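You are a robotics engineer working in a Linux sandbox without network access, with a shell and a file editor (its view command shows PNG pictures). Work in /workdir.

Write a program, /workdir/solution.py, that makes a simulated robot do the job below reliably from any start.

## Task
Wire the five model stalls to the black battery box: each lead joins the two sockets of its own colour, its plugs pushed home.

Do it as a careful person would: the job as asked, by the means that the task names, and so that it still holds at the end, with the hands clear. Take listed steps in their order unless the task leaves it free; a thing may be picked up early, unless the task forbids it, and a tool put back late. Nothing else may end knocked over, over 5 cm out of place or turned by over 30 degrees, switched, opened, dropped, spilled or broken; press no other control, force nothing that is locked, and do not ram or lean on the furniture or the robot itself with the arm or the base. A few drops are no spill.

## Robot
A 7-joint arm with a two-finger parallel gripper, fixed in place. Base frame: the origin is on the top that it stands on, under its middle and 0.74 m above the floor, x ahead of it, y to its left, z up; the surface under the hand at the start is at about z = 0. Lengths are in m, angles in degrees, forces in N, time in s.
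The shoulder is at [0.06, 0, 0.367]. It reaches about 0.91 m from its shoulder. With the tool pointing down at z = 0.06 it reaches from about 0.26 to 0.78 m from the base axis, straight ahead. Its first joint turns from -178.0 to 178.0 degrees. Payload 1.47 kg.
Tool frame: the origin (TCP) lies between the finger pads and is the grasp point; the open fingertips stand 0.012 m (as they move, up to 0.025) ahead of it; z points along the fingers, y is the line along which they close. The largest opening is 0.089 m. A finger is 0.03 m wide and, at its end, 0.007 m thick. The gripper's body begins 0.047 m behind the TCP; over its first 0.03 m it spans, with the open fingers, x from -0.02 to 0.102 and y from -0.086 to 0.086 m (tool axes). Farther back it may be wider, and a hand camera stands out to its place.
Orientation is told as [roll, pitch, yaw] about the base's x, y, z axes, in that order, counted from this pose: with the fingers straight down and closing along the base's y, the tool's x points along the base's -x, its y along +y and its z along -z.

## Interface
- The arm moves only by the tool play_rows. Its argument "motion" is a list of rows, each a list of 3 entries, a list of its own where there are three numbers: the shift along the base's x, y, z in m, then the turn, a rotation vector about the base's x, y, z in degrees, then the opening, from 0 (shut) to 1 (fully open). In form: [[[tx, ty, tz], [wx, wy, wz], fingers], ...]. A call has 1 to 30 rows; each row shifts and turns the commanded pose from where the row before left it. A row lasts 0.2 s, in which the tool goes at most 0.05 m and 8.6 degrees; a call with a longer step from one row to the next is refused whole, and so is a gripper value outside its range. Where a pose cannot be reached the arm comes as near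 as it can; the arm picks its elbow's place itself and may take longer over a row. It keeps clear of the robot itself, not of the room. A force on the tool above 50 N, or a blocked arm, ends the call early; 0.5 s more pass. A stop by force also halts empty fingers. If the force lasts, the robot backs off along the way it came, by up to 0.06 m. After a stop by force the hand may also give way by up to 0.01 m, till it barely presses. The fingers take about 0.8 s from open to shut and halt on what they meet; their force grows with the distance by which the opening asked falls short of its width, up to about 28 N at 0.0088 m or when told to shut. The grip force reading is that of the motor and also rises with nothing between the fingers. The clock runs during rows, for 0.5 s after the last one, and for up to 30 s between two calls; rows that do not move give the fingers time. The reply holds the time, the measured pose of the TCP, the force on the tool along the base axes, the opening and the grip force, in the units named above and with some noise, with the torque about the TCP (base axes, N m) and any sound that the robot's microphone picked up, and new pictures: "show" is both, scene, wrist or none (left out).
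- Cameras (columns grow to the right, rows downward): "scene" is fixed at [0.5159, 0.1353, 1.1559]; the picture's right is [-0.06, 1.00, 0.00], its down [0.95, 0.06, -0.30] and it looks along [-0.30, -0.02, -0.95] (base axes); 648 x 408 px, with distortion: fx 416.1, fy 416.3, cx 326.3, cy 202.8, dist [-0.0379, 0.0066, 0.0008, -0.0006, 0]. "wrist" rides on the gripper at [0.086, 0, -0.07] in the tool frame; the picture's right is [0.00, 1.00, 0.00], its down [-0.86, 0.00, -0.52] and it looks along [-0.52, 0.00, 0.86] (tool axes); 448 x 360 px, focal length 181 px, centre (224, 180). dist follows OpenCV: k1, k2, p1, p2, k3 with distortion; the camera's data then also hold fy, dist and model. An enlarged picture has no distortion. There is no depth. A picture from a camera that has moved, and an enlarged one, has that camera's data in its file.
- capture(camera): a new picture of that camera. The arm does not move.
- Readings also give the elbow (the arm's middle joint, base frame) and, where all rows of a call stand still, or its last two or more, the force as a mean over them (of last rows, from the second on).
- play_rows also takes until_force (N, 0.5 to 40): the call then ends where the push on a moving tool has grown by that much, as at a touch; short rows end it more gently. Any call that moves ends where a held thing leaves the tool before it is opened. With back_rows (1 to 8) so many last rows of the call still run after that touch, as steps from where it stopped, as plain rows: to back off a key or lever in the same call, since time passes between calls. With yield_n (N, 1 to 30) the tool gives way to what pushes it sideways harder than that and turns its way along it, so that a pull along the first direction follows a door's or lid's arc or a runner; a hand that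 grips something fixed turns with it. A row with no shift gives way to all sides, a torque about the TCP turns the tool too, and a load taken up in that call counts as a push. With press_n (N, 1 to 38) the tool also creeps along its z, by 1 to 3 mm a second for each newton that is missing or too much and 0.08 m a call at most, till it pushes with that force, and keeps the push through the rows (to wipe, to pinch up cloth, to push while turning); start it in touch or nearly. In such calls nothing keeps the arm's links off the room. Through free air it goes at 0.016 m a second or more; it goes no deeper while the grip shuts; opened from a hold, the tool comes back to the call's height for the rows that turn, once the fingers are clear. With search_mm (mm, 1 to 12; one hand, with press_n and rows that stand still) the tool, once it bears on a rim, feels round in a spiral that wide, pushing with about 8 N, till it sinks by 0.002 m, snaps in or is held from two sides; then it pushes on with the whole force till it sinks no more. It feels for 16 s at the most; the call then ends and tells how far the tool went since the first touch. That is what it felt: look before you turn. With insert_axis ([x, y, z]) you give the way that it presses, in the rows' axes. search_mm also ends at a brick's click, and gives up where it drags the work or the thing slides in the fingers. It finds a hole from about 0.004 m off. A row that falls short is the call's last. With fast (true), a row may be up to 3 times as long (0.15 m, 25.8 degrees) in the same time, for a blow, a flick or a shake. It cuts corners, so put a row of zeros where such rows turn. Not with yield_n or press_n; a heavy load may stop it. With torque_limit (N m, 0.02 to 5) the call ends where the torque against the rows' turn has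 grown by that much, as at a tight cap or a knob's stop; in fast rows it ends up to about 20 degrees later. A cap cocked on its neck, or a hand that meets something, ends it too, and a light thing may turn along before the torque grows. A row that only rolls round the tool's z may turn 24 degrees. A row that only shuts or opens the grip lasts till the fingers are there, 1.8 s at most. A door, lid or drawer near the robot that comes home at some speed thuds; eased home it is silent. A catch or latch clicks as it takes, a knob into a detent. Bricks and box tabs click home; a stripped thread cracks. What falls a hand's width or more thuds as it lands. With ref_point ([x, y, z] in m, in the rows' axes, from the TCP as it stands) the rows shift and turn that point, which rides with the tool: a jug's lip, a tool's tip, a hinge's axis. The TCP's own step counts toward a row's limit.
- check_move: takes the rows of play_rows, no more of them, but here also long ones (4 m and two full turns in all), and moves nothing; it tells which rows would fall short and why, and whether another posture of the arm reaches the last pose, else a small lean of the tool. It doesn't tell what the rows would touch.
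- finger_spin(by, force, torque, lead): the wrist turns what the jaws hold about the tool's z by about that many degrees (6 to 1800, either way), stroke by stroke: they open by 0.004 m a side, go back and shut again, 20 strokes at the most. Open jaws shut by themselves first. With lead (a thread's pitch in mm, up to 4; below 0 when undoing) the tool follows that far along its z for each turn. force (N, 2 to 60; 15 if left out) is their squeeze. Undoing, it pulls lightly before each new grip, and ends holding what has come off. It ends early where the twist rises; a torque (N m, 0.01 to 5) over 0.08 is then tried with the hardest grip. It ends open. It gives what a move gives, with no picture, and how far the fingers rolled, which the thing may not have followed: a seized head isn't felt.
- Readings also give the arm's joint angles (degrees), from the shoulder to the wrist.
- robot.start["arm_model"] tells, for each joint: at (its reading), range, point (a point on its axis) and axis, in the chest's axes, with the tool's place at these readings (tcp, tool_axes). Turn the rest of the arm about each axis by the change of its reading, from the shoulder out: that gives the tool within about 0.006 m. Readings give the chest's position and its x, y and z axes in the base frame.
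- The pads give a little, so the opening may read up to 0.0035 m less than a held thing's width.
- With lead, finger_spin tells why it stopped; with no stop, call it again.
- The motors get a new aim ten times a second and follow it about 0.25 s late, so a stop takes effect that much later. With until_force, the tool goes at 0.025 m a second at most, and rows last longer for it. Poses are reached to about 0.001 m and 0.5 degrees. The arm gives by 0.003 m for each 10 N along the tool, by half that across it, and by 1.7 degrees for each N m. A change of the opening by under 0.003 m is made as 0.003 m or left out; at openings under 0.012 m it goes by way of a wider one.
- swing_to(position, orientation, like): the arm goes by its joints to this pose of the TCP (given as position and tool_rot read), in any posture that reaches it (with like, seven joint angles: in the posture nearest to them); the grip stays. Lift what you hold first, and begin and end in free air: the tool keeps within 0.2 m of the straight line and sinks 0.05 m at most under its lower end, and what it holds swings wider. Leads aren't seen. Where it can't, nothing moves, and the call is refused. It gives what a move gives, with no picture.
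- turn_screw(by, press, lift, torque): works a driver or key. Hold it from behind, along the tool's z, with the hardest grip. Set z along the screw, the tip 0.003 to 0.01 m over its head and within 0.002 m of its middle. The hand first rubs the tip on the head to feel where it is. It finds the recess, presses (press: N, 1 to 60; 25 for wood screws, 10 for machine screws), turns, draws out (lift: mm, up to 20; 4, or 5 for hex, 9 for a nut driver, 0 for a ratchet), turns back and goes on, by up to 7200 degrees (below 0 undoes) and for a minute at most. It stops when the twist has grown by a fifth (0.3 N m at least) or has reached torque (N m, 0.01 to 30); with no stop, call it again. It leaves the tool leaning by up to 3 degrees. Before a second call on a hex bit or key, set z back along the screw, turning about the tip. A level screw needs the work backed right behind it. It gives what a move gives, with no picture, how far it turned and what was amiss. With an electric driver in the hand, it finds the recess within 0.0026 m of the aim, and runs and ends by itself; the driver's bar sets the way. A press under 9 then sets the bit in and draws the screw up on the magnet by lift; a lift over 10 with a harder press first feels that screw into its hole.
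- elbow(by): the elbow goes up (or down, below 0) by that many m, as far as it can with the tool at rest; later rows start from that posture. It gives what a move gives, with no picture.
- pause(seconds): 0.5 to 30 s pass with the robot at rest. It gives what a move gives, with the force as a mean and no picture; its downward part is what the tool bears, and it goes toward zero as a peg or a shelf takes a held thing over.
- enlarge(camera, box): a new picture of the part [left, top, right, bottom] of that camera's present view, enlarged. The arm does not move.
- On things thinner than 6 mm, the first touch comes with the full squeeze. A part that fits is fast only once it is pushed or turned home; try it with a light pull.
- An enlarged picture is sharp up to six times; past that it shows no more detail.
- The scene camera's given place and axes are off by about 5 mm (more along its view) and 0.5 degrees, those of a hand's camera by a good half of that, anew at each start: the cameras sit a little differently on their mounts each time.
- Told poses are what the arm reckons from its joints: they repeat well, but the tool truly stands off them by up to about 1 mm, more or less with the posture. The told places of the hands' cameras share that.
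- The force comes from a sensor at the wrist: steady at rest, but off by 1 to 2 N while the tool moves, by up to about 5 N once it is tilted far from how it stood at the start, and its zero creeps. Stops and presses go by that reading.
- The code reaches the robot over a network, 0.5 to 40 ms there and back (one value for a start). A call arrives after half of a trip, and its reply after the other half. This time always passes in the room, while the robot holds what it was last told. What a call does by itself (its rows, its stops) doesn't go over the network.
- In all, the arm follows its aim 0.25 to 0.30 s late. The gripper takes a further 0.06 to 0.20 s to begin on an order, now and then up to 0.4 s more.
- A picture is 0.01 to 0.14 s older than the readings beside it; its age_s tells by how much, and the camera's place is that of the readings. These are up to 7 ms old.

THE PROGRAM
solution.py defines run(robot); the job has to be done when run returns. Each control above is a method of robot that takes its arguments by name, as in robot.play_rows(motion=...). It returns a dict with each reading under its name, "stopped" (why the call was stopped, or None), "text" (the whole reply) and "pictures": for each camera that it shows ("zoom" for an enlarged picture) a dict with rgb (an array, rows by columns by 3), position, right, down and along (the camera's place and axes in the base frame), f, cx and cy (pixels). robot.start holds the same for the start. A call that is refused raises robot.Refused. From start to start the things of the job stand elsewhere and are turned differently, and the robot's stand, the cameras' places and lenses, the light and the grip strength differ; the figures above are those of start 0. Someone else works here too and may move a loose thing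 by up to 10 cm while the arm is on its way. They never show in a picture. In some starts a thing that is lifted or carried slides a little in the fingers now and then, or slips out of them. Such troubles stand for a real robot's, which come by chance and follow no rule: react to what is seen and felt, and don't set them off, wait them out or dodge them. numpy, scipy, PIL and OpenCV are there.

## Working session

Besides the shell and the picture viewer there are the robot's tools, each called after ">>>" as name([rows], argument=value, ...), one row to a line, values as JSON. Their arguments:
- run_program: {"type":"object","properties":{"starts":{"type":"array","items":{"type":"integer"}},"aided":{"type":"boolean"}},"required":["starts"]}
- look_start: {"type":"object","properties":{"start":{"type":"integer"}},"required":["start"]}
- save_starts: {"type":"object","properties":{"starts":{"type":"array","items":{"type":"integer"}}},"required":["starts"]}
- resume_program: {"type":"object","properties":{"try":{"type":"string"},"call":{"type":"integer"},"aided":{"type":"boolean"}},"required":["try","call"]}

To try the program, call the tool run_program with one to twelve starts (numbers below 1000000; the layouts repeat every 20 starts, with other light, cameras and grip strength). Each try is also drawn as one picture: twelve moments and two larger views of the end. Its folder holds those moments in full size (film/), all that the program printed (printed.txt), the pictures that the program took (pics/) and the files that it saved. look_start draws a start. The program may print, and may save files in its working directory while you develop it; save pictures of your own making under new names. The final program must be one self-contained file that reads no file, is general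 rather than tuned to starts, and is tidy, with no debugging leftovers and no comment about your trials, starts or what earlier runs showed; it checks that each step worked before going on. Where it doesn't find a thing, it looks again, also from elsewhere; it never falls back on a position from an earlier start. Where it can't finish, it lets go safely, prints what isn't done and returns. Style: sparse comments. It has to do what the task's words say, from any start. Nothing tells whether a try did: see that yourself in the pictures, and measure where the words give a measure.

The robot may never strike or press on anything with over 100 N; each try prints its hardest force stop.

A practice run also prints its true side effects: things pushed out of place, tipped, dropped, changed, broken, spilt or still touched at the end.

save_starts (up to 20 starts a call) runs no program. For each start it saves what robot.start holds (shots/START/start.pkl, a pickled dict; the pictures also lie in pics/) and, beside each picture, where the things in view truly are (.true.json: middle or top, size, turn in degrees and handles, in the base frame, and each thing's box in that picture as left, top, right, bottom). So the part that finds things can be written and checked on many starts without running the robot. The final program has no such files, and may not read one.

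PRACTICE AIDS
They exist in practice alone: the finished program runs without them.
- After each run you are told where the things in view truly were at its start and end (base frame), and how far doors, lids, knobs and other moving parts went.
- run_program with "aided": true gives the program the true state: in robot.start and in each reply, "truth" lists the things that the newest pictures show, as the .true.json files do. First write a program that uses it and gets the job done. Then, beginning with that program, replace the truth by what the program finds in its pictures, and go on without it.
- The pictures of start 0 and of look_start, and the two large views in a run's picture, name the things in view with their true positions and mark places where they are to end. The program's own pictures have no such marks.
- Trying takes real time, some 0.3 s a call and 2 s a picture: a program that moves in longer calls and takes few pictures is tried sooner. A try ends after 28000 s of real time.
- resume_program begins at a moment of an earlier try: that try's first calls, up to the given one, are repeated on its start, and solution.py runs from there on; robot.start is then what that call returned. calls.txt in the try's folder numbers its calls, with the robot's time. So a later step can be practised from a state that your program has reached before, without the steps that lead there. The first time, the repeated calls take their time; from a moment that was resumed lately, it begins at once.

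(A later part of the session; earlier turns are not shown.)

```bash
cd /workdir && sed -n 262,480p src/job.py
```

```text
        return plug

    def empty(self, colour):
        return [k for k in self.sockets[colour] if k not in self.seated]

    def anchor(self, colour):
        """Where the cord leaves the plug that is home already, if one is."""
        for k in self.sockets[colour]:
            if k in self.seated:
                return self.holes()[k] + 0.04 * UP
        return None

    def find(self, colour):
        """Looks for the loose plugs of a lead where they should be, then farther afield."""
        aims = [self.expected[colour]] * 2 if colour in self.expected else []
        aims += list(placed(np.array([[0, y, 0] for y in (0, 0.25, -0.25)] + [[0.17, y, 0] for y in (0.17, -0.17)]
                                     + [[0, 0.42, 0], [0, -0.42, 0]]), self.pose))
        for n, aim in enumerate(aims):
            try:
                views = self.stereo(aim, 2.0 if n == 0 else 1.6, afresh=n > 0)
            except Stuck:
                continue
            if np.linalg.norm(aim[:2] - self.pose[:2]) < 0.2:
                self.check_model(views)
            if self.plugs_in(views, colour, aim):
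                return self.loose[colour]
        raise Stuck(f"no loose {colour} plug is to be seen")

    # Planning

    def grasps(self, plug, hold):
        """The clear and reachable postures in which to take a plug so, with their costs."""
        place, turn = hand_pose(hold, plug)
        hard, soft = self.terrain.sink(self.open_hand, place, turn)
        log('grasp', round(hold.angle), np.round(side_and_lean(turn)), round(hard, 4), round(soft, 3))  # DEV
        if hard > 0.003:
            return []
        up = np.linspace(place, lifted(place, HIGH), 4)[:, None]
        q, cost = self.arm.kin.postures(place[None], turn[None])
        best_by_wind = {q[k, 0, 6] > 0: q[k, 0] for k in np.argsort(-cost[:, 0]) if np.isfinite(cost[k, 0])}
        found = []
        for posture in best_by_wind.values():
            strain = self.arm.kin.track(posture, up, np.tile(turn, (4, 1, 1, 1)))[1][0]
            if np.isfinite(strain):
                found.append((0.5 * strain + min(soft, 2) + 400 * max(hard, 0), posture))
        return found

    def ranked(self, q, hold, ways):
        """Of some ways (cost, stations), the clear and reachable ones, best first: cost and the hand's poses."""
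        if not ways:
            return []
        stations = np.array([way[1] for way in ways]).transpose(1, 0, 2)
        steps = np.concatenate([np.linspace(a, b, 5)[1:] for a, b in zip(stations, stations[1:])])
        turns = tool_axes(steps[..., 3], steps[..., 4])
        places = steps[..., :3] - turns @ hold.centre
        cost = np.array([way[0] for way in ways]) + 0.5 * self.arm.kin.track(q, places, turns)[1]
        found = [(cost[k], list(zip(places[:, k], turns[:, k]))) for k in np.argsort(cost) if np.isfinite(cost[k])]
        found = [way for way in found[:12]
                 if all(self.terrain.sink(self.shut_hand[::3], *pose)[0] < -0.002 for pose in way[1][3:])]
        log('ways', len(ways), [(round(c, 1), np.round(side_and_lean(p[-1][1]))) for c, p in found[:2]], 'best', cost.min().round(1))  # DEV
        return found

    def front(self):
        return np.degrees(self.pose[2])

    def trail_side(self, colour, centre):
        """On which side of the model a lead is laid out: that of its socket in the box, else its own."""
        return np.sign(HOLES[self.sockets[colour][0], 1]) or np.sign(unplaced(centre, self.pose)[1])

    def clear_sides(self, hold, socket, best):
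        """The sides from which the hand can push a plug home, with their costs."""
        found = []
        for side in best + np.arange(-120.0, 121.0, 10.0):
            pose = over_socket(hold, self.holes()[socket], self.front() + side, -DEPTH)
            hard, soft = self.terrain.sink(self.shut_hand, *pose)
            if hard < -0.001 and (socket < 5 or abs(side) > 45):
                found.append((min(soft, 2) + ((side - best) / 30) ** 2, self.front() + side))
        return sorted(found)[:8]

    def eave(self):
        """The front edge of a roof: that of the empty stall nearest to the model's middle."""
        across = min((HOLES[k, 1] for k in range(5, 10) if k not in self.seated), key=abs)
        return placed(EAVE + [0, across, 0], self.pose)

    def tipping(self, lean, goal):
        """The hand's poses that bring the pin down before a roof's edge, under it, and swing the grip round it."""
        out, grip, poses = heading(self.front()), self.hold.centre - 0.013 * pin_axis(self.hold.angle), []
        first = [self.hold.angle + lean + 12, lean, 0.0285]
        for swing, lean, radius in np.linspace(first, [-3, -3 - goal, 0.0315], 7):
            turn = tool_axes(self.front(), lean)
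            poses.append((self.eave() - radius * tool_axes(self.front(), swing)[:, 2] - turn @ grip, turn))
        return [(poses[0][0] - 0.012 * out + z * UP, poses[0][1]) for z in (0.045, 0.02, 0)] + poses

    def layings(self, colour, hold, start):
        """Ways that lift a loose lead till it hangs free, lay it out beside the model and bring the plug in."""
        box = self.sockets[colour][0]
        out = self.trail_side(colour, start[:3])
        if hold.angle > 56:
            ends = [(0, station(lifted(self.eave(), 0.2), self.front(), 0))]
        else:
            ends = [(cost, station(self.holes()[box] + 0.15 * UP, side, -hold.angle))
                    for cost, side in self.clear_sides(hold, box, -30 * out)[:3]]
        ways = []
        for first in windings(start):
            top = station([max(first[0], 0.3), np.clip(first[1], -0.38, 0.38), FLY], np.clip(first[3], -100, 100), 0)
            for n, (ahead, lean) in enumerate(((0.09, -30), (0.09, -10), (0.05, 0))):
                land = placed(np.array([ahead, 0.275 * out, 0]), self.pose)
                flight = [station(land + z * UP, self.front() - 45 * out, lean) for z in (FLY, 0.2)]
                ways += [(cost + n + (first[3] / 300) ** 2, [first, first + station(0.05 * UP, 0, 0), top, *flight, end])
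                         for cost, end in ends]
        return ways

    def fetchings(self, colour, start):
        """Ways that bring a lead's second plug over its stall, from behind so that the cord clears the roofs."""
        anchor, local = self.anchor(colour), unplaced(start[:3], self.pose)
        behind = placed(np.array([max(local[0], 0.13), local[1], 0.2]), self.pose) - anchor
        behind = anchor + behind * min(1, CORD / np.linalg.norm(behind))
        return [((first[3] / 150) ** 2, [first, first + station(0.05 * UP, 0, 0), station(behind, first[3] / 2, 0),
                                         station(lifted(self.eave(), 0.2), self.front(), 0)])
                for first in windings(start)]

    def carries(self, colour, hold, start, q):
        loose = self.anchor(colour) is None
        return self.ranked(q, hold, self.layings(colour, hold, start) if loose else self.fetchings(colour, start))

    def plan(self, colour, plugs):
        """The cheapest way to take one of a lead's loose plugs: plug, hold and posture."""
        choices = []
        for n, plug in enumerate(sorted(plugs, key=lambda p: abs(unplaced(p.centre, self.pose)[1]))):
            if self.anchor(colour) is None:
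                choices += [(0.3 * n + abs(angle - 30) / 5, plug, full_hold(angle)) for angle in (30.0, 27.0, 36.0)]
            choices += [(6 + 0.3 * n + lean / 12, plug, corner_hold(swing_of(plug) + lean)) for lean in (0, 10, 20)]
        choices = [(extra + sum(3 + 6 * (abs(hold.angle - angle) < 7) for centre, angle in self.tried
                                if np.linalg.norm(centre - plug.centre) < 0.012), plug, hold)
                   for extra, plug, hold in choices]
        best, most = None, 80.0
        for extra, plug, hold in sorted(choices, key=lambda choice: choice[0]):
            if extra + 1 < most:
                self.redraw(but=plug)
                start = station(plug.centre, bearing(plug.axis), swing_of(plug) - hold.angle)
                for cost, q in self.grasps(plug, hold):
                    for more, _ in self.carries(colour, hold, start, q)[:1] if extra + cost < most else []:
                        if extra + cost + more < most:
                            best, most = (plug, hold, q), extra + cost + more
        if best is None:
            raise Stuck(f"the {colour} plug lies out of the fingers' reach")
        self.redraw(but=best[0])
        self.tried.append((best[0].centre, best[1].angle))
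        log('PLAN', best[0].centre.round(3), round(best[1].angle), np.degrees(best[2]).round(), round(most, 1))  # DEV
        return best

    # Handling

    def here(self):
        arm = self.arm
        return station(arm.place + arm.turn @ self.hold.centre, *side_and_lean(arm.turn))

    def sight(self, colour, plug, hold, q):
        """Brings the open hand over a plug and measures its pose from two close views."""
        arm = self.arm
        place, turn = hand_pose(hold, plug)
        for height in (0.06, 0.09, 0.12, 0.16):
            back = (0.06 + height) * turn[:, 2] * [-0.6, -0.6, 0] * (hold.angle < 56)
            spots = [place + height * UP + back + way * 0.04 * turn[:, 1] for way in (-1, 1)]
            if all(self.terrain.sink(self.open_hand, spot, turn)[0] < -0.015 for spot in spots):
                break
        arm.set_width(OPEN_WIDTH)
        if not self.goto(place + height * UP, turn, q):
            raise Stuck(f"the hand cannot be brought over the {colour} plug")
        patches = []
        for spot in spots:
            if arm.line(spot):
                view = self.view(plug.centre, 2.5)
                patches.append(Patch(view, view.tints[colour], self.usable(view, colour), plug.centre))
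        if not arm.line(place + height * UP) or not patches:
            raise Stuck(f"the hand was stopped over the {colour} plug")
        seen = fit_plug(patches, plug.centre, plug.axis, blurs=(0.006, 0.003, 0.0012))
        log('SIGHT', ((seen.centre - plug.centre) * 1000).round(1), round(wrap(bearing(seen.axis) - bearing(plug.axis))), 'slope', round(90 - swing_of(seen)), round(seen.match, 2), plug_error(colour, seen))  # DEV
        if seen.match < 0.4:
            raise Stuck(f"the {colour} plug is no longer where it was seen")
        return self.settled(seen, 0.0025, 0.12 if seen.axis[2] > 0 else 0.08)

    def pick(self, colour, plug, hold, q):
        """Comes down on a plug, feels for the ground and shuts."""
        arm = self.arm
        seen = self.sight(colour, plug, hold, q)
        if hold.angle > 56:
            hold = corner_hold(hold.angle + swing_of(seen) - swing_of(plug))
        place, turn = hand_pose(hold, seen)
        hard = self.terrain.sink(self.open_hand, place, turn)[0]
        low = place + np.clip(hard, 0, 0.002) * UP
        if hard > 0.005:
            self.loose[colour] = [seen]
            raise Stuck(f"there is no room round the {colour} plug")
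        if not arm.play([(low + z * UP, turn) for z in (0.045, 0.018)], step=0.02):
            raise Stuck(f"the hand was stopped over the {colour} plug")
        touched = not arm.line(low - 0.003 * UP, step=0.003, until_force=3)
        arm.line(arm.place + 0.0008 * UP if touched else low)
        log('touch', touched, ((arm.tcp - place) * 1000).round(1))  # DEV
        if not 0.0105 < arm.fingers(0.01 if hold.angle > 56 else 0.0) < 0.019:
            raise Stuck(f"the fingers missed the {colour} plug")
        self.hold = hold._replace(centre=hold.centre - (arm.tcp[2] - place[2]) * turn[2])
        self.loose[colour], self.doubts = [], 0
        self.redraw()
        self.measure(colour, 1.6)

    def holding(self):
        return self.hold is not None and self.arm.opening > 0.0105

    def measure(self, colour, swing=4.0):
        """Sees how the plug sits in the fingers, where it may have swung about that far; gives the view."""
        arm, prior = self.arm, self.hold
        if not self.holding():
            raise Stuck(f"the {colour} plug slipped out of the fingers")
        view = self.view(arm.tcp + arm.axes @ (prior.centre + 0.003 * pin_axis(prior.angle)), 3.3)
        near, near_score = fit_hold(view, prior, 0.003, swing)
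        starts = [prior] + [swung(prior, a) for a in range(0, 121, 30) if near_score < 0.36]
        far, far_score = max((fit_hold(view, hold, 0.01, 25.0) for hold in starts), key=lambda fit: fit[1])
        if far_score > max(0.44, near_score + 0.05):
```

```bash
cd /workdir && cat src/kin.py src/arm.py src/world.py
```

```text
from collections import namedtuple

import numpy as np
import cv2
from scipy.optimize import least_squares, linear_sum_assignment
from scipy.spatial.transform import Rotation

UP = np.array([0.0, 0.0, 1.0])
TOOL_DOWN = np.diag([-1.0, 1.0, -1.0])
POLE = np.array([-0.10, 0.168])


def unit(v):
    return v / np.linalg.norm(v, axis=-1, keepdims=True)


def heading(deg):
    a = np.radians(deg)
    return np.stack([np.cos(a), np.sin(a), np.zeros_like(a)], -1)


def bearing(v):
    return np.degrees(np.arctan2(v[..., 1], v[..., 0]))


def wrap(deg):
    return (deg + 180.0) % 360.0 - 180.0


def tool_axes(side, lean):
    """Hand with its camera toward the bearing `side`, the fingers swung that way by `lean`."""
    angles = np.stack(np.broadcast_arrays(lean, side - 180.0), -1)
    turns = Rotation.from_euler("yz", angles.reshape(-1, 2), degrees=True).as_matrix() @ TOOL_DOWN
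    return turns.reshape(angles.shape[:-1] + (3, 3))


def side_and_lean(turn):
    side = bearing(np.cross(UP, turn[:, 1]))
    return side, np.degrees(np.arctan2(turn[:, 2] @ heading(side), -turn[2, 2]))


class Kinematics:
    def __init__(self, start):
        model = start["arm_model"]
        chest = np.array(start["chest position"])
        self.zero = np.radians(model["at"])
        self.low, self.high = np.radians(model["range"]).T
        self.points = np.array(model["point"]) + chest
        self.axes = unit(np.array(model["axis"]))
        self.tcp = np.array(model["tcp"]) + chest
        self.tool = np.array(model["tool_axes"]).T
        self.skew = np.array([np.cross(np.eye(3), a) for a in self.axes])

    def forward(self, q):
        n = len(q)
        rot, shift = np.tile(np.eye(3), (n, 1, 1)), np.zeros((n, 3))
        points, axes = np.empty((n, 7, 3)), np.empty((n, 7, 3))
        for j in range(7):
            points[:, j] = rot @ self.points[j] + shift
            axes[:, j] = rot @ self.axes[j]
            a = (q[:, j] - self.zero[j])[:, None, None]
            k = self.skew[j]
            rot = rot @ (np.eye(3) + np.sin(a) * k + (1 - np.cos(a)) * (k @ k))
            shift = points[:, j] - rot @ self.points[j]
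        return rot @ self.tcp + shift, rot @ self.tool, points, axes

    def follow(self, q, places, turns, rounds, settle=0.0):
        """Joints near q that reach the poses, and by how much they miss."""
        for k in range(rounds + 1):
            tcp, rot, points, axes = self.forward(q)
            twist = Rotation.from_matrix(turns @ rot.transpose(0, 2, 1)).as_rotvec()
            error = np.hstack([places - tcp, 0.2 * twist])
            if k == rounds:
                return q, np.linalg.norm(error, axis=1)
            jac = np.concatenate([np.cross(axes, tcp[:, None] - points), 0.2 * axes], 2)
            room = np.minimum(q - self.low, self.high - q)
            drift = 0.5 * np.sign(self.low + self.high - 2 * q) * np.clip(0.15 - room, 0, None)
            drift[:, 2] -= settle * q[:, 2] * (k < rounds - 3)
            weighted = np.clip(room / 0.1, 0.05, 1.0)[:, :, None] * jac
            gram = jac.transpose(0, 2, 1) @ weighted + 2e-5 * np.eye(6)
            rest = error - np.einsum("nji,nj->ni", jac, drift)
            step = (weighted @ np.linalg.solve(gram, rest[:, :, None]))[:, :, 0] + drift
            step /= np.maximum(1.0, np.abs(step).max(1, keepdims=True) / 0.3)
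            q = np.clip(q + step, self.low + 0.01, self.high - 0.01)

    def postures(self, places, turns):
        """Elbow-up postures for each pose, with the last joint wound three ways, and their costs."""
        wrist = places - 0.25 * turns[:, :, 2]
        out = bearing(wrist - self.points[0])
        last = wrap(out - bearing(np.cross(UP, turns[:, :, 1])))
        seeds = np.tile([0.0, 20.0, 0.0, 130.0, 0.0, 60.0, 0.0], (3, len(places), 1))
        seeds[:, :, 0] = out
        seeds[:, :, 6] = np.clip([last, last - 360.0, last + 360.0], -160, 160)
        q, miss = self.follow(np.radians(seeds.reshape(-1, 7)), np.tile(places, (3, 1)),
                              np.tile(turns, (3, 1, 1)), 30, settle=0.15)
        return q.reshape(3, -1, 7), np.where(miss < 0.001, self.strain(q), np.inf).reshape(3, -1)

    def track(self, q, places, turns):
        """Follows several ways at once (steps by ways); gives the last joints and the worst cost of each."""
        q, cost = np.tile(q, (places.shape[1], 1)), 0.0
        for place, turn in zip(places, turns):
            q, miss = self.follow(q, place, turn, 6, settle=0.1)
            cost = np.maximum(cost, np.where(miss < 0.002, self.strain(q), np.inf))
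        return q, cost

    def strain(self, q):
        """How awkward a posture is: elbow out or near the pole, joints folded, stretched or near their ends."""
        deg, joints = np.degrees(q), self.forward(q)[2]
        across = unit(np.cross(joints[:, 4] - joints[:, 0], UP))
        elbow_out = np.einsum("ni,ni->n", joints[:, 3] - joints[:, 0], across)
        to_pole = np.linalg.norm(joints[:, 2:, :2] - POLE, axis=2).min(1)
        excess = [np.abs(elbow_out) / 0.18, np.abs(deg[:, 4]) / 120, (deg[:, 3] - 150) / 12, (22 - deg[:, 5]) / 15,
                  (np.abs(deg[:, 6]) - 160) / 15, (0.15 - to_pole) / 0.02]
        self.parts = np.clip(excess, 0, None) ** 2  # DEV
        return np.sum(np.clip(excess, 0, None) ** 2, 0)


class Stuck(Exception):
    """A step did not go as it should."""


class Arm:
    """Keeps the commanded pose and turns poses into rows."""

    def __init__(self, robot):
        self.robot = robot
        self.kin = Kinematics(robot.start)
        self.grip, self.heard = 1.0, ""
        self.note(robot.start)
        self.rebase()

    def note(self, reply):
        self.state = reply
        self.q = np.radians(reply["joint angles"])
        self.tcp = np.array(reply["position"])
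        self.axes = Rotation.from_euler("xyz", reply["tool_rot"], degrees=True).as_matrix() @ TOOL_DOWN
        self.opening = reply["opening"]
        self.heard += str(reply.get("heard") or "")
        return reply

    def rebase(self):
        self.place, self.turn = self.tcp.copy(), self.axes.copy()

    def rows(self, poses, step, swing):
        rows = []
        place, turn = self.place, self.turn
        for next_place, next_turn in poses:
            shift = next_place - place
            twist = Rotation.from_matrix(next_turn @ turn.T).as_rotvec(degrees=True)
            n = int(max(1, np.ceil(np.linalg.norm(shift) / step), np.ceil(np.linalg.norm(twist) / swing)))
            rows += [[(shift / n).tolist(), (twist / n).tolist(), self.grip]] * n
            place, turn = next_place, next_turn
        return rows

    def in_reach(self, poses):
        try:
            return not self.robot.check_move(motion=self.rows(poses, 1.0, 90.0)).get("would fall short")
        except self.robot.Refused:
            return False

    def play(self, poses, step=0.035, **options):
        """Runs through the poses; true if the last one was reached without a stop."""
        rows = self.rows(poses, step, 7.0)
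        for k in range(0, len(rows), 30):
            if self.note(self.robot.play_rows(motion=rows[k:k + 30], **options))["stopped"]:
                self.rebase()
                return False
        self.place, self.turn = np.array(poses[-1][0]), poses[-1][1]
        off = Rotation.from_matrix(self.turn @ self.axes.T).magnitude()
        if np.linalg.norm(self.place - self.tcp) > 0.008 or off > 0.05:
            self.rebase()
            return False
        return True

    def feel_along(self, poses, force=3.5):
        """Goes slowly through the poses; false where something keeps holding the hand back."""
        for pose in poses:
            stops = []
            while not self.play([pose], until_force=force):
                if len(stops) > 2 or any(np.linalg.norm(self.tcp - stop) < 0.012 for stop in stops):
                    return False
                stops.append(self.tcp)
        return True

    def line(self, place, turn=None, **options):
        return self.play([(np.asarray(place, float), self.turn if turn is None else turn)], **options)

    def still(self, rows=1, **options):
        return self.note(self.robot.play_rows(motion=[[[0, 0, 0], [0, 0, 0], self.grip]] * rows, **options))

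    def set_width(self, width):
        """The opening for the rows to come."""
        self.grip = float(np.clip(width / 0.0887, 0.0, 1.0))

    def fingers(self, width):
        self.set_width(width)
        return self.still()["opening"]

    def swing(self, place, turn, q):
        angles = Rotation.from_matrix(turn @ TOOL_DOWN).as_euler("xyz", degrees=True)
        try:
            self.note(self.robot.swing_to(position=place.tolist(), orientation=angles.tolist(),
                                          like=np.degrees(q).tolist()))
        except self.robot.Refused:
            return False
        self.rebase()
        if self.state["stopped"] or np.linalg.norm(self.tcp - place) > 0.004:
            return False
        self.place, self.turn = place.copy(), turn
        return True


BOARD = 0.014
STAND = [(corners((-0.2, 0.133), (-0.14, 0.215), [0]), 0.10), (corners((-0.15, -0.05), (0.118, 0.218), [0]), 2.0),
         ([0.06, 0, 0] + 0.067 * heading(np.arange(0.0, 360.0, 20.0)), 2.0)]
BASE = ((-0.105, 0.105), (-0.165, 0.165), 0.016)
PARTS = ([((-0.095, -0.045), (-0.135, 0.135), 0.042)]
         + [((x - 0.016, x + 0.016), (y - 0.016, y + 0.016), z) for x, y, z in STALL_HOLES]
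         + [((x, 0.10), (-0.157, 0.157), 0.0712 + 0.215 * (x - 0.044)) for x in np.arange(0.044, 0.1, 0.01)])


def skin(box, step, margin=0.0):
    """Points on the faces of a box that is grown by the margin."""
    ticks = [np.linspace(a - margin, b + margin, int(np.ceil((b - a + 2 * margin) / step)) + 1) for a, b in box]
    points = corners(*ticks)
    return points[(np.isclose(points, points[0]) | np.isclose(points, points[-1])).any(1)]


def hand_points(opening):
    """Points on the fingers and, with some room to spare, on the hand and the wrist, in the tool frame."""
    fingers = np.vstack([skin(box, 0.0055) for box in finger_boxes(opening)])
    lens_axes = np.array([[-0.86, 0, -0.52], [0, 1, 0], [-0.52, 0, 0.86]])
    camera = LENS + skin(((-0.0125, 0.0145), (-0.0125, 0.0125), (-0.031, -0.003)), 0.007, 0.004) @ lens_axes
    stalk = np.linspace([0.09, 0, -0.095], [0.037, 0, -0.125], 8)
    rim = heading(np.arange(0.0, 360.0, 12.0))
    wrist = [r * rim + [0, 0, z] for r, z in ((0.052, -0.145), (0.054, -0.17), (0.056, -0.2), (0.084, -0.225),
                                               (0.094, -0.26), (0.084, -0.3))]
    return np.vstack([fingers, fingers * [1, -1, 1], camera, stalk, *wrist,
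                      skin(((-0.023, 0.023), (-0.052, 0.052), (-0.077, -0.047)), 0.008, 0.003),
                      skin(((-0.038, 0.038), (-0.052, 0.052), (-0.145, -0.077)), 0.011, 0.003),
                      skin(((-0.056, -0.033), (-0.025, 0.025), (-0.125, -0.084)), 0.01, 0.003)])


class Terrain:
    """Heights of what stands on the table: `hard` must not be touched, `soft` is better avoided."""

    LOW, HIGH, CELL, STEP = np.array([-0.3, -0.9]), np.array([0.9, 0.9]), 0.002, 0.006

    def __init__(self, views, model_pose):
        points = grid(self.LOW, self.HIGH, self.STEP, BOARD)
        hue, sat, _ = cv2.split(cv2.cvtColor(plan_view(views, lambda v: np.float32(v.rgb) / 255, points),
                                             cv2.COLOR_RGB2HSV))
        near = np.linalg.norm(points[..., :2] - model_pose[:2], axis=2) < 0.6
        self.table_hue = np.percentile(hue[near & (sat > 0.3) & (hue > 5) & (hue < 45)], 30)
        local = np.abs(unplaced(points, model_pose))
        on_model = (local[..., 0] < BASE[0][1]) & (local[..., 1] < BASE[1][1])
        beside = near & ~on_model & (local[..., 0] < 0.24)
        self.boards = self.rectangles(beside & (hue > self.table_hue + 5.5) & (hue < 62) & (sat > 0.2), self.STEP)
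        self.unseen = np.full(hue.shape, 0.3, np.float32)
        self.unseen[(local[..., 0] < 0.15) & (local[..., 1] < 0.21)] = 0
        self.unseen[(points[..., 0] < 0.16) & (np.abs(points[..., 1] - 0.0375) < 0.21)] = 0
        for board in self.boards:
            cv2.fillConvexPoly(self.unseen, np.int32(np.round((board - self.LOW) / self.STEP)[:, ::-1]), 0.0)
        self.carve(views)
        self.build(model_pose, [], [])

    def carve(self, views):
        """Takes from the clutter all the room through which the views show bare wood."""
        points = grid(self.LOW, self.HIGH, self.STEP, 0.0)
        bare = [self.wood(v) for v in views]
        for z in np.arange(0.2, -0.001, -0.01):
            points[..., 2] = z
            self.unseen[(np.max([v.sample(b, points) for v, b in zip(views, bare)], 0) > 0.7) & (self.unseen > z)] = z
        clutter = cv2.morphologyEx(self.unseen, cv2.MORPH_OPEN, np.ones((4, 4)))
        beyond = (clutter > 0) & (points[..., 0] > 0.5)
        clutter[int(np.percentile(beyond.argmax(0)[np.abs(points[0, :, 1]) < 0.4], 70)):] = 2.0
        shape = np.int32(np.round((self.HIGH - self.LOW) / self.CELL))
        self.clutter = cv2.resize(cv2.dilate(clutter, np.ones((3, 3))), tuple(shape[::-1]))

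    def wood(self, view):
        """Where a view shows the bare table or a bare board."""
        hue, sat, val = cv2.split(cv2.cvtColor(np.float32(view.rgb) / 255, cv2.COLOR_RGB2HSV))
        most = np.full(hue.shape, self.table_hue + 6, np.float32)
        for board in self.boards:
            outline = np.c_[board + 0.015 * unit(board - board.mean(0)), np.full(4, BOARD)]
            cv2.fillConvexPoly(most, np.int32(np.clip(view.project(outline), -5000, 5000)), 70.0)
        return view.clear * ((hue > self.table_hue - 9) & (hue < most) & (sat > 0.25) & (val > 0.15))

    def rectangles(self, mask, step):
        mask = cv2.morphologyEx(np.uint8(mask), cv2.MORPH_OPEN, np.ones((2, 2)))
        mask = cv2.morphologyEx(mask, cv2.MORPH_CLOSE, np.ones((7, 7)))
        mask = cv2.morphologyEx(mask, cv2.MORPH_OPEN, np.ones((9, 9)))
        found = []
        for contour in cv2.findContours(mask, cv2.RETR_EXTERNAL, cv2.CHAIN_APPROX_NONE)[0]:
            middle, size, angle = cv2.minAreaRect(contour)
            if 0.1 < min(size) * step and max(size) * step < 0.4:
                found.append(self.LOW + step * cv2.boxPoints((middle, np.add(size, 1), angle))[:, ::-1])
        return found

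    def raise_to(self, heights, outline, z):
        mask = np.zeros(heights.shape, np.uint8)
        cv2.fillConvexPoly(mask, cv2.convexHull(np.int32(16 * (outline[:, 1::-1] - self.LOW[::-1]) / self.CELL)),
                           1, shift=4)
        np.maximum(heights, z, out=heights, where=mask > 0)

    def build(self, model_pose, seated, loose):
        """Draws the maps anew, with the sockets that hold a plug and the loose plugs."""
        self.ground = np.zeros_like(self.clutter)
        for board in self.boards:
            self.raise_to(self.ground, board, BOARD)
        self.raise_to(self.ground, placed(corners(*BASE[:2], [0]), model_pose), BASE[2])
        things = self.clutter.copy()
        for outline, z in STAND:
            self.raise_to(things, outline, z)
        for x, y, z in PARTS:
            self.raise_to(things, placed(corners(x, y, [0]), model_pose), z)
        for plug in loose:
            body = plug.centre + BODY @ plug_frame(plug.axis)
            self.raise_to(things, body, body[:, 2].max())
        cords = np.zeros_like(things)
        square = corners((-1, 1), (-1, 1), [0])
        for hole in placed(HOLES[list(seated)], model_pose):
            self.raise_to(things, hole + 0.0075 * square, hole[2] + 0.039)
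            self.raise_to(cords, hole + 0.02 * square, hole[2] + 0.08)
        self.hard = np.maximum(self.ground, things)
        wide = cv2.dilate(things, np.uint8(disc(3.5) > 0.5))
        self.soft = np.maximum(cords, np.where(wide > 0, wide + 0.005, 0))

    def at(self, heights, points):
        index = np.int32((points[..., :2] - self.LOW) / self.CELL + 0.5)
        index = np.clip(index, 0, np.array(heights.shape) - 1)
        return heights[index[..., 0], index[..., 1]]

    def hides(self, eye, points):
        rays = points + np.linspace(0.06, 0.8, 25)[:, None, None] * (eye - points)
        return (self.at(self.hard, rays) > rays[..., 2]).any(0)

    def sink(self, cloud, place, turn):
        """How deep the hand would stand in the hard map, and how much of it in the soft one."""
        points = place + cloud @ turn.T
        return ((self.at(self.hard, points) - points[:, 2]).max(),
                np.clip(self.at(self.soft, points) - points[:, 2], 0, 0.02).sum())
```

```bash
cd /workdir && cat src/see.py src/plug.py
```

```text
COLOURS = ("white", "red", "yellow", "green", "blue")
LENS = np.array([0.086, 0.0, -0.07])


def ramp(x, zero, one):
    return np.clip((x - zero) / (one - zero), 0.0, 1.0)


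def corners(x, y, z):
    return np.array([[a, b, c] for a in x for b in y for c in z])


def disc(radius, size=None):
    n = int(np.ceil(size or radius))
    r = np.hypot(*np.mgrid[-n:n + 1, -n:n + 1])
    return np.float32(np.clip(radius + 0.5 - r, 0, 1))


def ring_mean(image, inner, outer):
    kernel = disc(outer) - (disc(inner, outer) if inner else 0)
    return cv2.filter2D(image, -1, kernel / kernel.sum(), borderType=cv2.BORDER_CONSTANT)


def tints_of(rgb, scale):
    """How much each pixel looks like each lead colour, from 0 to 1; `scale` is in pixels per metre."""
    rgb = cv2.GaussianBlur(np.float32(rgb) / 255, (0, 0), 0.6)
    red, green, blue = cv2.split(rgb)
    hue, sat, val = cv2.split(cv2.cvtColor(rgb, cv2.COLOR_RGB2HSV))
    hue = (hue + 60) % 360 - 60
    lit = ramp(val * sat, 0.06, 0.12)
    # Overexposed wood turns yellow and then white, but unlike a plug's highlight it does so over a wide area.
    clipped = ramp(green, 0.94, 0.98)
    glare = ramp(cv2.blur(clipped, (int(0.07 * scale) + 1,) * 2), 0.18, 0.28)
    pale = ramp(red, 0.96, 0.99) * ramp(blue - 0.6 * green, 0, 0.06)
    yellow = lit * ramp(hue + 30 * (sat - 0.4), 43, 49) * ramp(hue, 85, 72) * ramp(sat, 0.2, 0.3)
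    tints = {
        "white": ramp(sat, 0.27, 0.15) * ramp(val, 0.45, 0.58) * (1 - glare * clipped * ramp(blue, 0.97, 0.92)),
        "red": lit * ramp(hue - 20 * (sat - 0.6), 11, 6) * ramp(hue, -30, -20) * ramp(sat, 0.33, 0.45),
        "yellow": np.maximum(yellow * (1 - pale), clipped * pale * (1 - glare) * ramp(blue, 0.94, 0.9)),
        "green": lit * ramp(hue, 72, 90) * ramp(hue, 152, 142) * ramp(sat, 0.15, 0.25),
        "blue": lit * ramp(hue, 195, 207) * ramp(hue, 255, 242) * ramp(sat, 0.22, 0.36),
    }
    # A face that shines is pale, but keeps a rim of its colour.
    shine, face = ramp(val, 0.7, 0.8) * ramp(sat, 0.36, 0.3), np.ones((int(0.0055 * scale) * 2 + 1,) * 2)
    for colour in COLOURS[1:]:
        enclosed = shine * cv2.morphologyEx(tints[colour], cv2.MORPH_CLOSE, face)
        tints[colour] = np.maximum(tints[colour], enclosed)
        tints["white"] *= 1 - enclosed
    return tints


def finger_boxes(opening):
    """Boxes (x, y, z ranges in the tool frame) that hold the finger on the +y side."""
    half = opening / 2
    tip = 0.025 - 0.013 * (opening / 0.089) ** 2
    return [((-0.0155, 0.0155), (half, half + 0.0075), (tip - 0.046, tip)),
            ((-0.009, 0.009), (half, half + 0.0145), (tip - 0.046, tip - 0.008)),
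            ((-0.013, 0.013), (half, half + 0.026), (tip - 0.06, tip - 0.038)),
            ((-0.012, 0.012), (half, 0.062 + 0.27 * opening), (tip - 0.09, tip - 0.06))]


class View:
    """A picture of the hand camera, with the camera's place corrected by `mount`."""

    def __init__(self, picture, tcp, tool, opening, mount):
        self.rgb = picture["rgb"]
        self.tcp, self.tool, self.opening = tcp, tool, opening
        self.told_origin = np.array(picture["position"], float)
        self.told_axes = np.column_stack([picture[k] for k in ("right", "down", "along")])
        self.f = picture["f"]
        self.centre = np.array([picture["cx"], picture["cy"]]) - 0.5
        self.set_mount(mount)
        self.clear = self.clear_of_hand()
        self.tints = {c: t * self.clear for c, t in tints_of(self.rgb, self.f / max(self.origin[2], 0.14)).items()}

    def set_mount(self, mount):
        self.origin = self.told_origin + self.told_axes @ mount[:3]
        self.axes = self.told_axes @ Rotation.from_rotvec(mount[3:]).as_matrix()

    def depth(self, points):
        return (points - self.origin) @ self.axes[:, 2]

    def project(self, points):
        d = (points - self.origin) @ self.axes
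        return self.centre + self.f * d[..., :2] / np.maximum(d[..., 2:], 0.004)

    def ray(self, pixel):
        d = (np.asarray(pixel, float) - self.centre) / self.f
        return unit(d @ self.axes[:, :2].T + self.axes[:, 2])

    def on_level(self, pixel, z):
        ray = self.ray(pixel)
        return self.origin + ray * (z - self.origin[2]) / ray[..., 2:]

    def sample(self, image, points):
        pixel = np.float32(self.project(points))
        shape = pixel.shape[:-1]
        pixel = pixel.reshape(1, -1, 2) if len(shape) != 2 else pixel
        return cv2.remap(image, pixel[..., 0], pixel[..., 1], cv2.INTER_LINEAR).reshape(shape + image.shape[2:])

    def clear_of_hand(self):
        clear = np.ones(self.rgb.shape[:2], np.float32)
        boxes = [corners(*b) * [1, s, 1] for b in finger_boxes(self.opening) for s in (-1, 1)]
        for box in boxes + [corners((-0.03, 0.028), (-0.058, 0.058), (-0.075, -0.044))]:
            pixel = np.clip(self.project(self.tcp + box @ self.tool.T), -5000, 5000)
            cv2.fillConvexPoly(clear, cv2.convexHull(np.int32(pixel)), 0.0)
        return clear


def grid(low, high, cell, z):
    x, y = np.meshgrid(np.arange(low[0], high[0], cell), np.arange(low[1], high[1], cell), indexing="ij")
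    return np.dstack([x, y, np.full_like(x, z)])


def plan_view(views, layer, points):
    """Mean of a layer of the views at the points, over the views that show each point."""
    total = sum(v.sample((layer(v).T * v.clear.T).T, points) for v in views)
    seen = sum(v.sample(v.clear, points) for v in views)
    return (total.T / np.maximum(seen, 0.5).T).T


# The model in its own frame: x from the battery box to the stalls, y along the rows.
SLOTS = np.arange(-2, 3)
BOX_HOLES = np.array([[-0.070, 0.052 * k, 0.042] for k in SLOTS])
STALL_HOLES = np.array([[0.010, 0.064 * k, 0.028] for k in SLOTS])
HOLES = np.vstack([BOX_HOLES, STALL_HOLES])
ROOFS = np.array([[0.073, 0.064 * k, 0.075] for k in SLOTS])


def placed(points, pose):
    c, s = np.cos(pose[2]), np.sin(pose[2])
    return points @ np.array([[c, s, 0], [-s, c, 0], [0, 0, 1]]) + [pose[0], pose[1], 0.0]


def unplaced(points, pose):
    return placed(points - [pose[0], pose[1], 0.0], (0.0, 0.0, -pose[2]))


def find_model(views, sockets=None, last=None):
    """Rough pose of the model from its coloured rings, blocks and roofs; how well it fits, and the last pose."""
    low, high, cell, border = np.array([-0.05, -0.6]), np.array([0.7, 0.7]), 0.003, 60
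    yaws = np.radians(np.arange(-60, 60, 1.5))
    if last is not None:
        low, high, yaws = last[:2] - 0.3, last[:2] + 0.3, last[2] + yaws
    parts = []
    for spots, first, inner, outer, rim in ((BOX_HOLES, 0, 0.006, 0.012, 0.024), (STALL_HOLES, 5, 0, 0.014, 0.03),
                                            (ROOFS, 5, 0, 0.025, 0.05)):
        points = grid(low, high, cell, spots[0, 2])
        answers = []
        for colour in COLOURS:
            tint = plan_view(views, lambda v: v.tints[colour], points)
            answer = ring_mean(tint, inner / cell, outer / cell) - ring_mean(tint, 1.35 * outer / cell, rim / cell)
            answers.append(np.pad(np.clip(answer, 0, 0.7), border))
        if sockets:
            parts += [(spots[sockets[c][first > 0] - first], answer) for c, answer in zip(COLOURS, answers)]
        else:
            parts += zip(spots, [np.max(answers, 0)] * 5)
    rows, cols = points.shape[:2]
    scores = np.zeros((len(yaws), rows, cols), np.float32)
    for score, yaw in zip(scores, yaws):
        for spot, answer in parts:
            i, j = np.int32(np.round(placed(spot, (0, 0, yaw))[:2] / cell)) + border
            score += answer[i:i + rows, j:j + cols] / len(parts)
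    k, i, j = np.unravel_index(scores.argmax(), scores.shape)
    stays = scores[len(yaws) // 2, rows // 2 - 1:rows // 2 + 2, cols // 2 - 1:cols // 2 + 2].max()
    return np.array([*points[i, j, :2], yaws[k]]), scores.max(), stays


def find_hole(view, place, on_box, reach):
    """The socket's centre, on the level of `place` and within `reach` of it, or None."""
    cell = 0.0004
    span = (0.017 if on_box else 0.009) / cell
    n = int(np.ceil(span)) + int(reach / cell)
    points = grid((-n, -n), (n + 1, n + 1), 1, 0) * cell + place
    rgb = view.sample(np.float32(view.rgb), points)
    if on_box:
        feature = rgb.max(2)
        pattern = disc(0.012 / cell, span) - disc(0.0063 / cell, span)
    else:
        middle = rgb[n - 25:n + 26, n - 25:n + 26].reshape(-1, 3)
        feature = np.minimum(np.linalg.norm(rgb - np.median(middle, 0), axis=2), 70).astype(np.float32)
        pattern = disc(0.0037 / cell, span)
    match = cv2.matchTemplate(feature, pattern, cv2.TM_CCOEFF_NORMED)
    i, j = np.unravel_index(match.argmax(), match.shape)
    if match[i, j] < 0.6 or not (0 < i < len(match) - 1 and 0 < j < len(match) - 1):
        return None
    fine = [(a - c) / (2 * (a - 2 * b + c) - 1e-9) for a, b, c in (match[i - 1:i + 2, j], match[i, j - 1:j + 2])]
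    found = place + cell * np.array([i + fine[0] - len(match) // 2, j + fine[1] - len(match) // 2, 0])
    around = found + span * cell * heading(np.arange(0, 360, 45))
    return found if view.sample(view.clear, around).min() > 0.5 else None


def sight_holes(views, pose, reach, skip=()):
    sights = []
    for view in views:
        for k, place in enumerate(placed(HOLES, pose)):
            found = None if k in skip else find_hole(view, place, k < 5, reach)
            if found is not None:
                sights.append((view, k, view.project(found)))
    return sights


def misses(sights, holes):
    return np.array([(v.project(holes[k]) - pixel) * v.depth(holes[k]) / v.f for v, k, pixel in sights])


# A plug in its own frame: the origin in the middle of its body, x toward the pin.
Plug = namedtuple("Plug", "centre axis match")
TIP = 0.023
BODY = np.vstack([corners((-a - 0.0012, a), (-b, b), (-c, c)) for a, b, c in
                  ((0.013, 0.0046, 0.0046), (0.0116, 0.006, 0.0046), (0.0116, 0.0046, 0.006))])
RELIEF = np.array([[x, r * np.cos(a), r * np.sin(a)] for x, r in ((-0.014, 0.0043), (-0.0247, 0.0027), (-0.029, 0.0017))
                   for a in np.radians(np.arange(0, 360, 45))])


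def plug_frame(axis):
    across = unit(np.cross(UP, axis) + [1e-9, 0, 0])
    return np.array([axis, across, np.cross(axis, across)])


def outside(pixels, shape):
    """How far each pixel lies outside the convex hull of the shape's pixels."""
    hull = cv2.convexHull(np.float32(shape), returnPoints=False)[:, 0]
    first, second = shape[hull], shape[np.roll(hull, -1)]
    normals = unit((second - first)[:, ::-1] * [1, -1])
    return (pixels @ normals.T - (normals * first).sum(1)).max(1)


class Patch:
    """Samples of one colour in a view, round the place where a plug is sought."""

    def __init__(self, view, tint, usable, place, span=0.036, n=56):
        self.view = view
        self.scale = view.f / view.depth(place)
        steps = np.linspace(-span, span, n) * self.scale
        pixels = np.float32(np.dstack(np.meshgrid(steps, steps)) + view.project(place))
        smooth = cv2.GaussianBlur(tint, (0, 0), max(0.3, 0.35 * (steps[1] - steps[0])))
        keep = cv2.remap(usable, pixels[..., 0], pixels[..., 1], cv2.INTER_LINEAR) > 0.9
        self.tint = cv2.remap(smooth, pixels[..., 0], pixels[..., 1], cv2.INTER_LINEAR)[keep]
        self.pixels = pixels[keep].astype(float)

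    def gap(self, centre, frame):
        return np.minimum(*[outside(self.pixels, self.view.project(centre + part @ frame))
                            for part in (BODY, RELIEF)]) / self.scale

    def misfit(self, centre, frame, blur):
        return ramp(self.gap(centre, frame), blur, -blur) - self.tint

    def match(self, centre, frame):
        """The colour's share inside the outline, less its share just round it."""
        gap = self.gap(centre, frame)
        inner, rim = self.tint[gap < -0.0006], self.tint[(gap > 0.0012) & (gap < 0.007)]
        return inner.mean() - rim.mean() if len(inner) > 50 and len(rim) > 80 else 0.0


def fit_plug(patches, centre, axis, slack=(0.02, 0.02, 0.02, 1.0, 0.3), blurs=(0.003, 0.0012)):
    """The pose near the given one whose outline fits the patches: centre, axis and match."""
    slack, frame = np.array(slack), plug_frame(axis)

    def pose(x):
        return centre + x[:3], plug_frame(unit(axis + x[3:] @ frame[1:]))

    def residual(x, blur):
        return np.concatenate([p.misfit(*pose(x), blur) for p in patches] + [2 * x / slack])

    x = np.zeros(5)
    for blur in blurs:
        x = least_squares(residual, x, args=(blur,), x_scale=[1, 1, 1, 60, 60], max_nfev=14, ftol=1e-4).x
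    centre, frame = pose(x)
    return Plug(centre, frame[0], float(np.mean([p.match(centre, frame) for p in patches])))


def plug_spots(views, tints, around, reach):
    """Places where all the views show a lump of the colour as thick as a plug."""
    cell, levels = 0.002, np.arange(0.006, 0.1, 0.005)
    answers = []
    for z in levels:
        points = grid(around[:2] - reach, around[:2] + reach, cell, z)
        tint = np.min([v.sample(t, points) for v, t in zip(views, tints)], 0)
        answers.append(ring_mean(tint, 0, 2.2) + 0.5 * ring_mean(tint, 2.2, 5.5)
                       - 1.5 * ring_mean(tint, 8.5, 11.5) - z)
    best = np.max(answers, 0)
    peaks = np.argwhere((best == cv2.dilate(best, np.ones((11, 11)))) & (best > 0.7))
    peaks = sorted(peaks, key=lambda p: -best[p[0], p[1]])[:6]
    return [np.array([*points[i, j, :2], levels[np.argmax([a[i, j] for a in answers])]]) for i, j in peaks]


def find_plugs(views, colour, usable, around, reach):
    """The loose plugs of a colour; `usable` masks out what else has that colour in each view."""
    tints = [v.tints[colour] * u for v, u in zip(views, usable)]
    plugs = []
    for spot in plug_spots(views, tints, around, reach):
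        patches = [Patch(v, t, u, spot) for v, t, u in zip(views, tints, usable)]
        axes = heading(np.arange(0.0, 360.0, 20.0))
        axis = min(axes, key=lambda a: sum(np.sum(p.misfit(spot, plug_frame(a), 0.003) ** 2) for p in patches))
        first = fit_plug(patches, spot, axis)
        plug = max(first, fit_plug(patches, first.centre, -first.axis), key=lambda p: p.match)
        if plug.match > 0.55:
            plugs.append(plug)
    kept = []
    for plug in sorted(plugs, key=lambda p: p.centre[2] - p.match):
        if all(np.linalg.norm(v.project(plug.centre) - v.project(p.centre)) * v.depth(p.centre) / v.f > 0.009
               for p in kept for v in views):
            kept.append(plug)
    return kept


# How a plug sits in the hand: its middle in the tool frame, and its pin's angle from the tool's z toward x.
Hold = namedtuple("Hold", "centre angle")


def pin_axis(angle):
    a = np.radians(angle)
    return np.stack([np.sin(a), np.zeros_like(a), np.cos(a)], -1)


def held_edges(end_on, on_edge, with_pin):
    """A held plug's edges as the hand camera sees them: `end_on` if its front face shows, `on_edge` if it is rolled.

    Rows: along, toward the camera, across, radius there (mm), the edge's normal in the picture (deg), weight.
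    """
    far = 1 if end_on else -1
    if on_edge:
        rows = [(10.5, -far * (4.9 - y), y, 2.5, normal, 2) for y, normal in ((2, 22.5), (3.2, 22.5), (4.9, 45))]
        rows += [(s, 0, 4.9, 2.5, 90, 1) for s in (-7, -3, 1, 5, 9)] + [(-11.7, 0, 4.9, 2.5, 135, 2)]
    else:
        rows = [(10.5, -3.5 * far, y, 2.5, 0, 2) for y in (3.0, 3.6, 4.2)] + [(10.5, -3.5 * far, 3.5, 2.5, 45, 2)]
        rows += [(s, 3.5, 3.5, 2.5, 90, 1) for s in (-7, -3, 1, 5, 9)]
        rows += [(-11.7, 3.5 * far, 3.5, 2.5, normal, 1.5) for normal in (135, 180)]
    rows += [(s, 0, 0, r, 90, 1) for s, r in ((-18.9, 3.6), (-21, 3.25), (-23.1, 2.95))]
    rows += [(-24.65, 1.6 * far, 2.2, 0, 135, 2), (-24.65, 0.7 * far, 2.6, 0, 112.5, 2)]
    if not end_on:
        rows += [(s, r * np.cos(a), r * np.sin(a), 0, normal, 0.7) for s, r in ((-14.2, 4.3), (-24.65, 2.7))
                 for a, normal in ((0.15, 0), (0.6, 22.5))]
    if with_pin:
        rows += [(18, 0, 0, 2.5, 90, 0.7), (20, 0, 0, 2.5, 90, 0.7), (21.7, 0, 0, 1.8, 67.5, 1.5),
                 (22.7, -1.1 * far, 0.4, 0, 0, 2)]
        rows += [(10.5, 3.5, y, 2.5, 0, 1) for y in (0.6, 1.7) if not end_on and not on_edge]
    rows = np.array(rows) * [0.001, 0.001, 0.001, 0.001, 1, 1]
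    return np.vstack([rows, rows * [1, 1, -1, 1, -1, 1]])


def edge_maps(rgb):
    """How clearly each pixel lies on an edge, for eight directions of the edge, one under another."""
    image = cv2.GaussianBlur(np.sqrt(np.float32(rgb) / 255 + 0.03), (0, 0), 0.9)
    gx, gy = cv2.Sobel(image, -1, 1, 0), cv2.Sobel(image, -1, 0, 1)
    strongest = cv2.dilate(np.sqrt((gx ** 2 + gy ** 2).sum(2)), np.ones((5, 5))) + 0.12
    slopes = [np.linalg.norm(gx * np.sin(a) - gy * np.cos(a), axis=2) for a in np.radians(np.arange(8) * 22.5)]
    return np.float32(np.vstack([(slopes[k] - 0.7 * slopes[k - 4]) / strongest for k in range(8)]))


def edge_scores(view, maps, centres, angles, skews, with_pin):
    scores, height = np.zeros(len(angles)), len(view.rgb)
    for end_on in np.unique(angles > 54):
        edges, some = held_edges(end_on, view.opening > 0.0145, with_pin), (angles > 54) == end_on
        axes = pin_axis(angles[some]) + np.outer(np.radians(skews[some]), [0, 1, 0])
        frames = np.stack([axes, pin_axis(angles[some] + 90), np.broadcast_to([0, 1, 0], axes.shape)], 1)
        points = view.tcp + (centres[some, None] + edges[:, :3] @ frames) @ view.tool.T
        pixels = view.project(points)
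        pixels += view.f * edges[:, 3:4] * heading(edges[:, 4] - 90)[:, :2] / view.depth(points)[..., None]
        rows = np.clip(pixels[..., 1], 0, height - 1) + height * (np.round(edges[:, 4] / 22.5) % 8)
        values = cv2.remap(maps, np.float32(pixels[..., 0]), np.float32(rows), cv2.INTER_LINEAR)
        scores[some] = values @ edges[:, 5] / edges[:, 5].sum()
    return scores


def fit_hold(view, hold, slide, swing, with_pin=True):
    """The hold that fits the edges in a view, within that much slide and swing about the grip; and its score."""
    maps, lever = edge_maps(view.rgb), np.clip((hold.centre[0] + 0.006) / 1.3, 0, 0.013)
    grip = (hold.centre - lever * pin_axis(hold.angle)) * [1, 0, 1]
    # Along the plug, along the line of sight, across the fingers, swing and skew.
    best, steps = np.array([0, 0, 0, hold.angle, 0]), np.array([0.0004, 0.0015, 0.00025, 1.6, 1.0])
    across, along = (0, 0, 9, 0, 5), (int(slide / 0.0004), int(slide / 0.003), 0, int(swing / 1.6), 0)
    for scale, counts, blur in ((1, across, 3), (1, along, 3), (1, across, 1), (0.33, (4, 3, 1, 4, 1), 1)):
        x = best + scale * steps * np.stack(np.meshgrid(*[np.arange(-n, n + 1) for n in counts]), -1).reshape(-1, 5)
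        axes = pin_axis(x[:, 3])
        centres = grip + (x[:, :1] + lever) * axes + x[:, 1:2] * pin_axis(-40.0) + x[:, 2:3] * [0, 1, 0]
        scores = edge_scores(view, cv2.dilate(maps, np.ones((blur, blur))), centres, x[:, 3], x[:, 4], with_pin)
        strays = (x - [0, 0, 0, hold.angle, 0]) / [0.6 * slide, 0.4 * slide, 0.003, swing, 5]
        k = np.argmax(scores - 0.02 * (strays ** 2).sum(1))
        best = x[k]
    return Hold(centres[k] + [0, TIP * np.radians(best[4]), 0], best[3]), scores[k]


def cord_by(view, hole, terrain):
    """The bearing from a socket toward a cord that lies where the plug's face will be, or None."""
    angles = np.arange(0.0, 360.0, 5.0)
    points = hole + np.array([0.0083, 0.009, 0.0097])[:, None, None] * heading(angles)
    colours = np.sqrt(view.sample(np.float32(view.rgb) / 255, points).mean(0) + 0.03)
    behind = np.abs(wrap(angles - bearing(hole - view.origin))) < 28
    seen = (view.sample(view.clear, points).min(0) > 0.5) & ~terrain.hides(view.origin, points[1]) & ~behind
    if seen.sum() < 20:
        return None
    colours, angles = colours[seen], angles[seen]
    near = np.median([np.roll(colours, k, 0) for k in range(-8, 9)], 0)
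    odd = np.maximum(np.linalg.norm(colours - np.median(colours, 0), axis=1) / 0.25,
                     np.linalg.norm(colours - near, axis=1) / 0.09)
    log('  odd', np.sort(odd)[-3].round(2), seen.sum())  # DEV
    if np.sum(odd > 1) < 3:
        return None
    spokes = np.exp(1j * np.radians(angles[odd > 1]))
    return np.angle(spokes.mean() if abs(spokes.mean()) > 0.3 else 1j * np.sqrt(np.mean(spokes ** 2)), deg=True)
```

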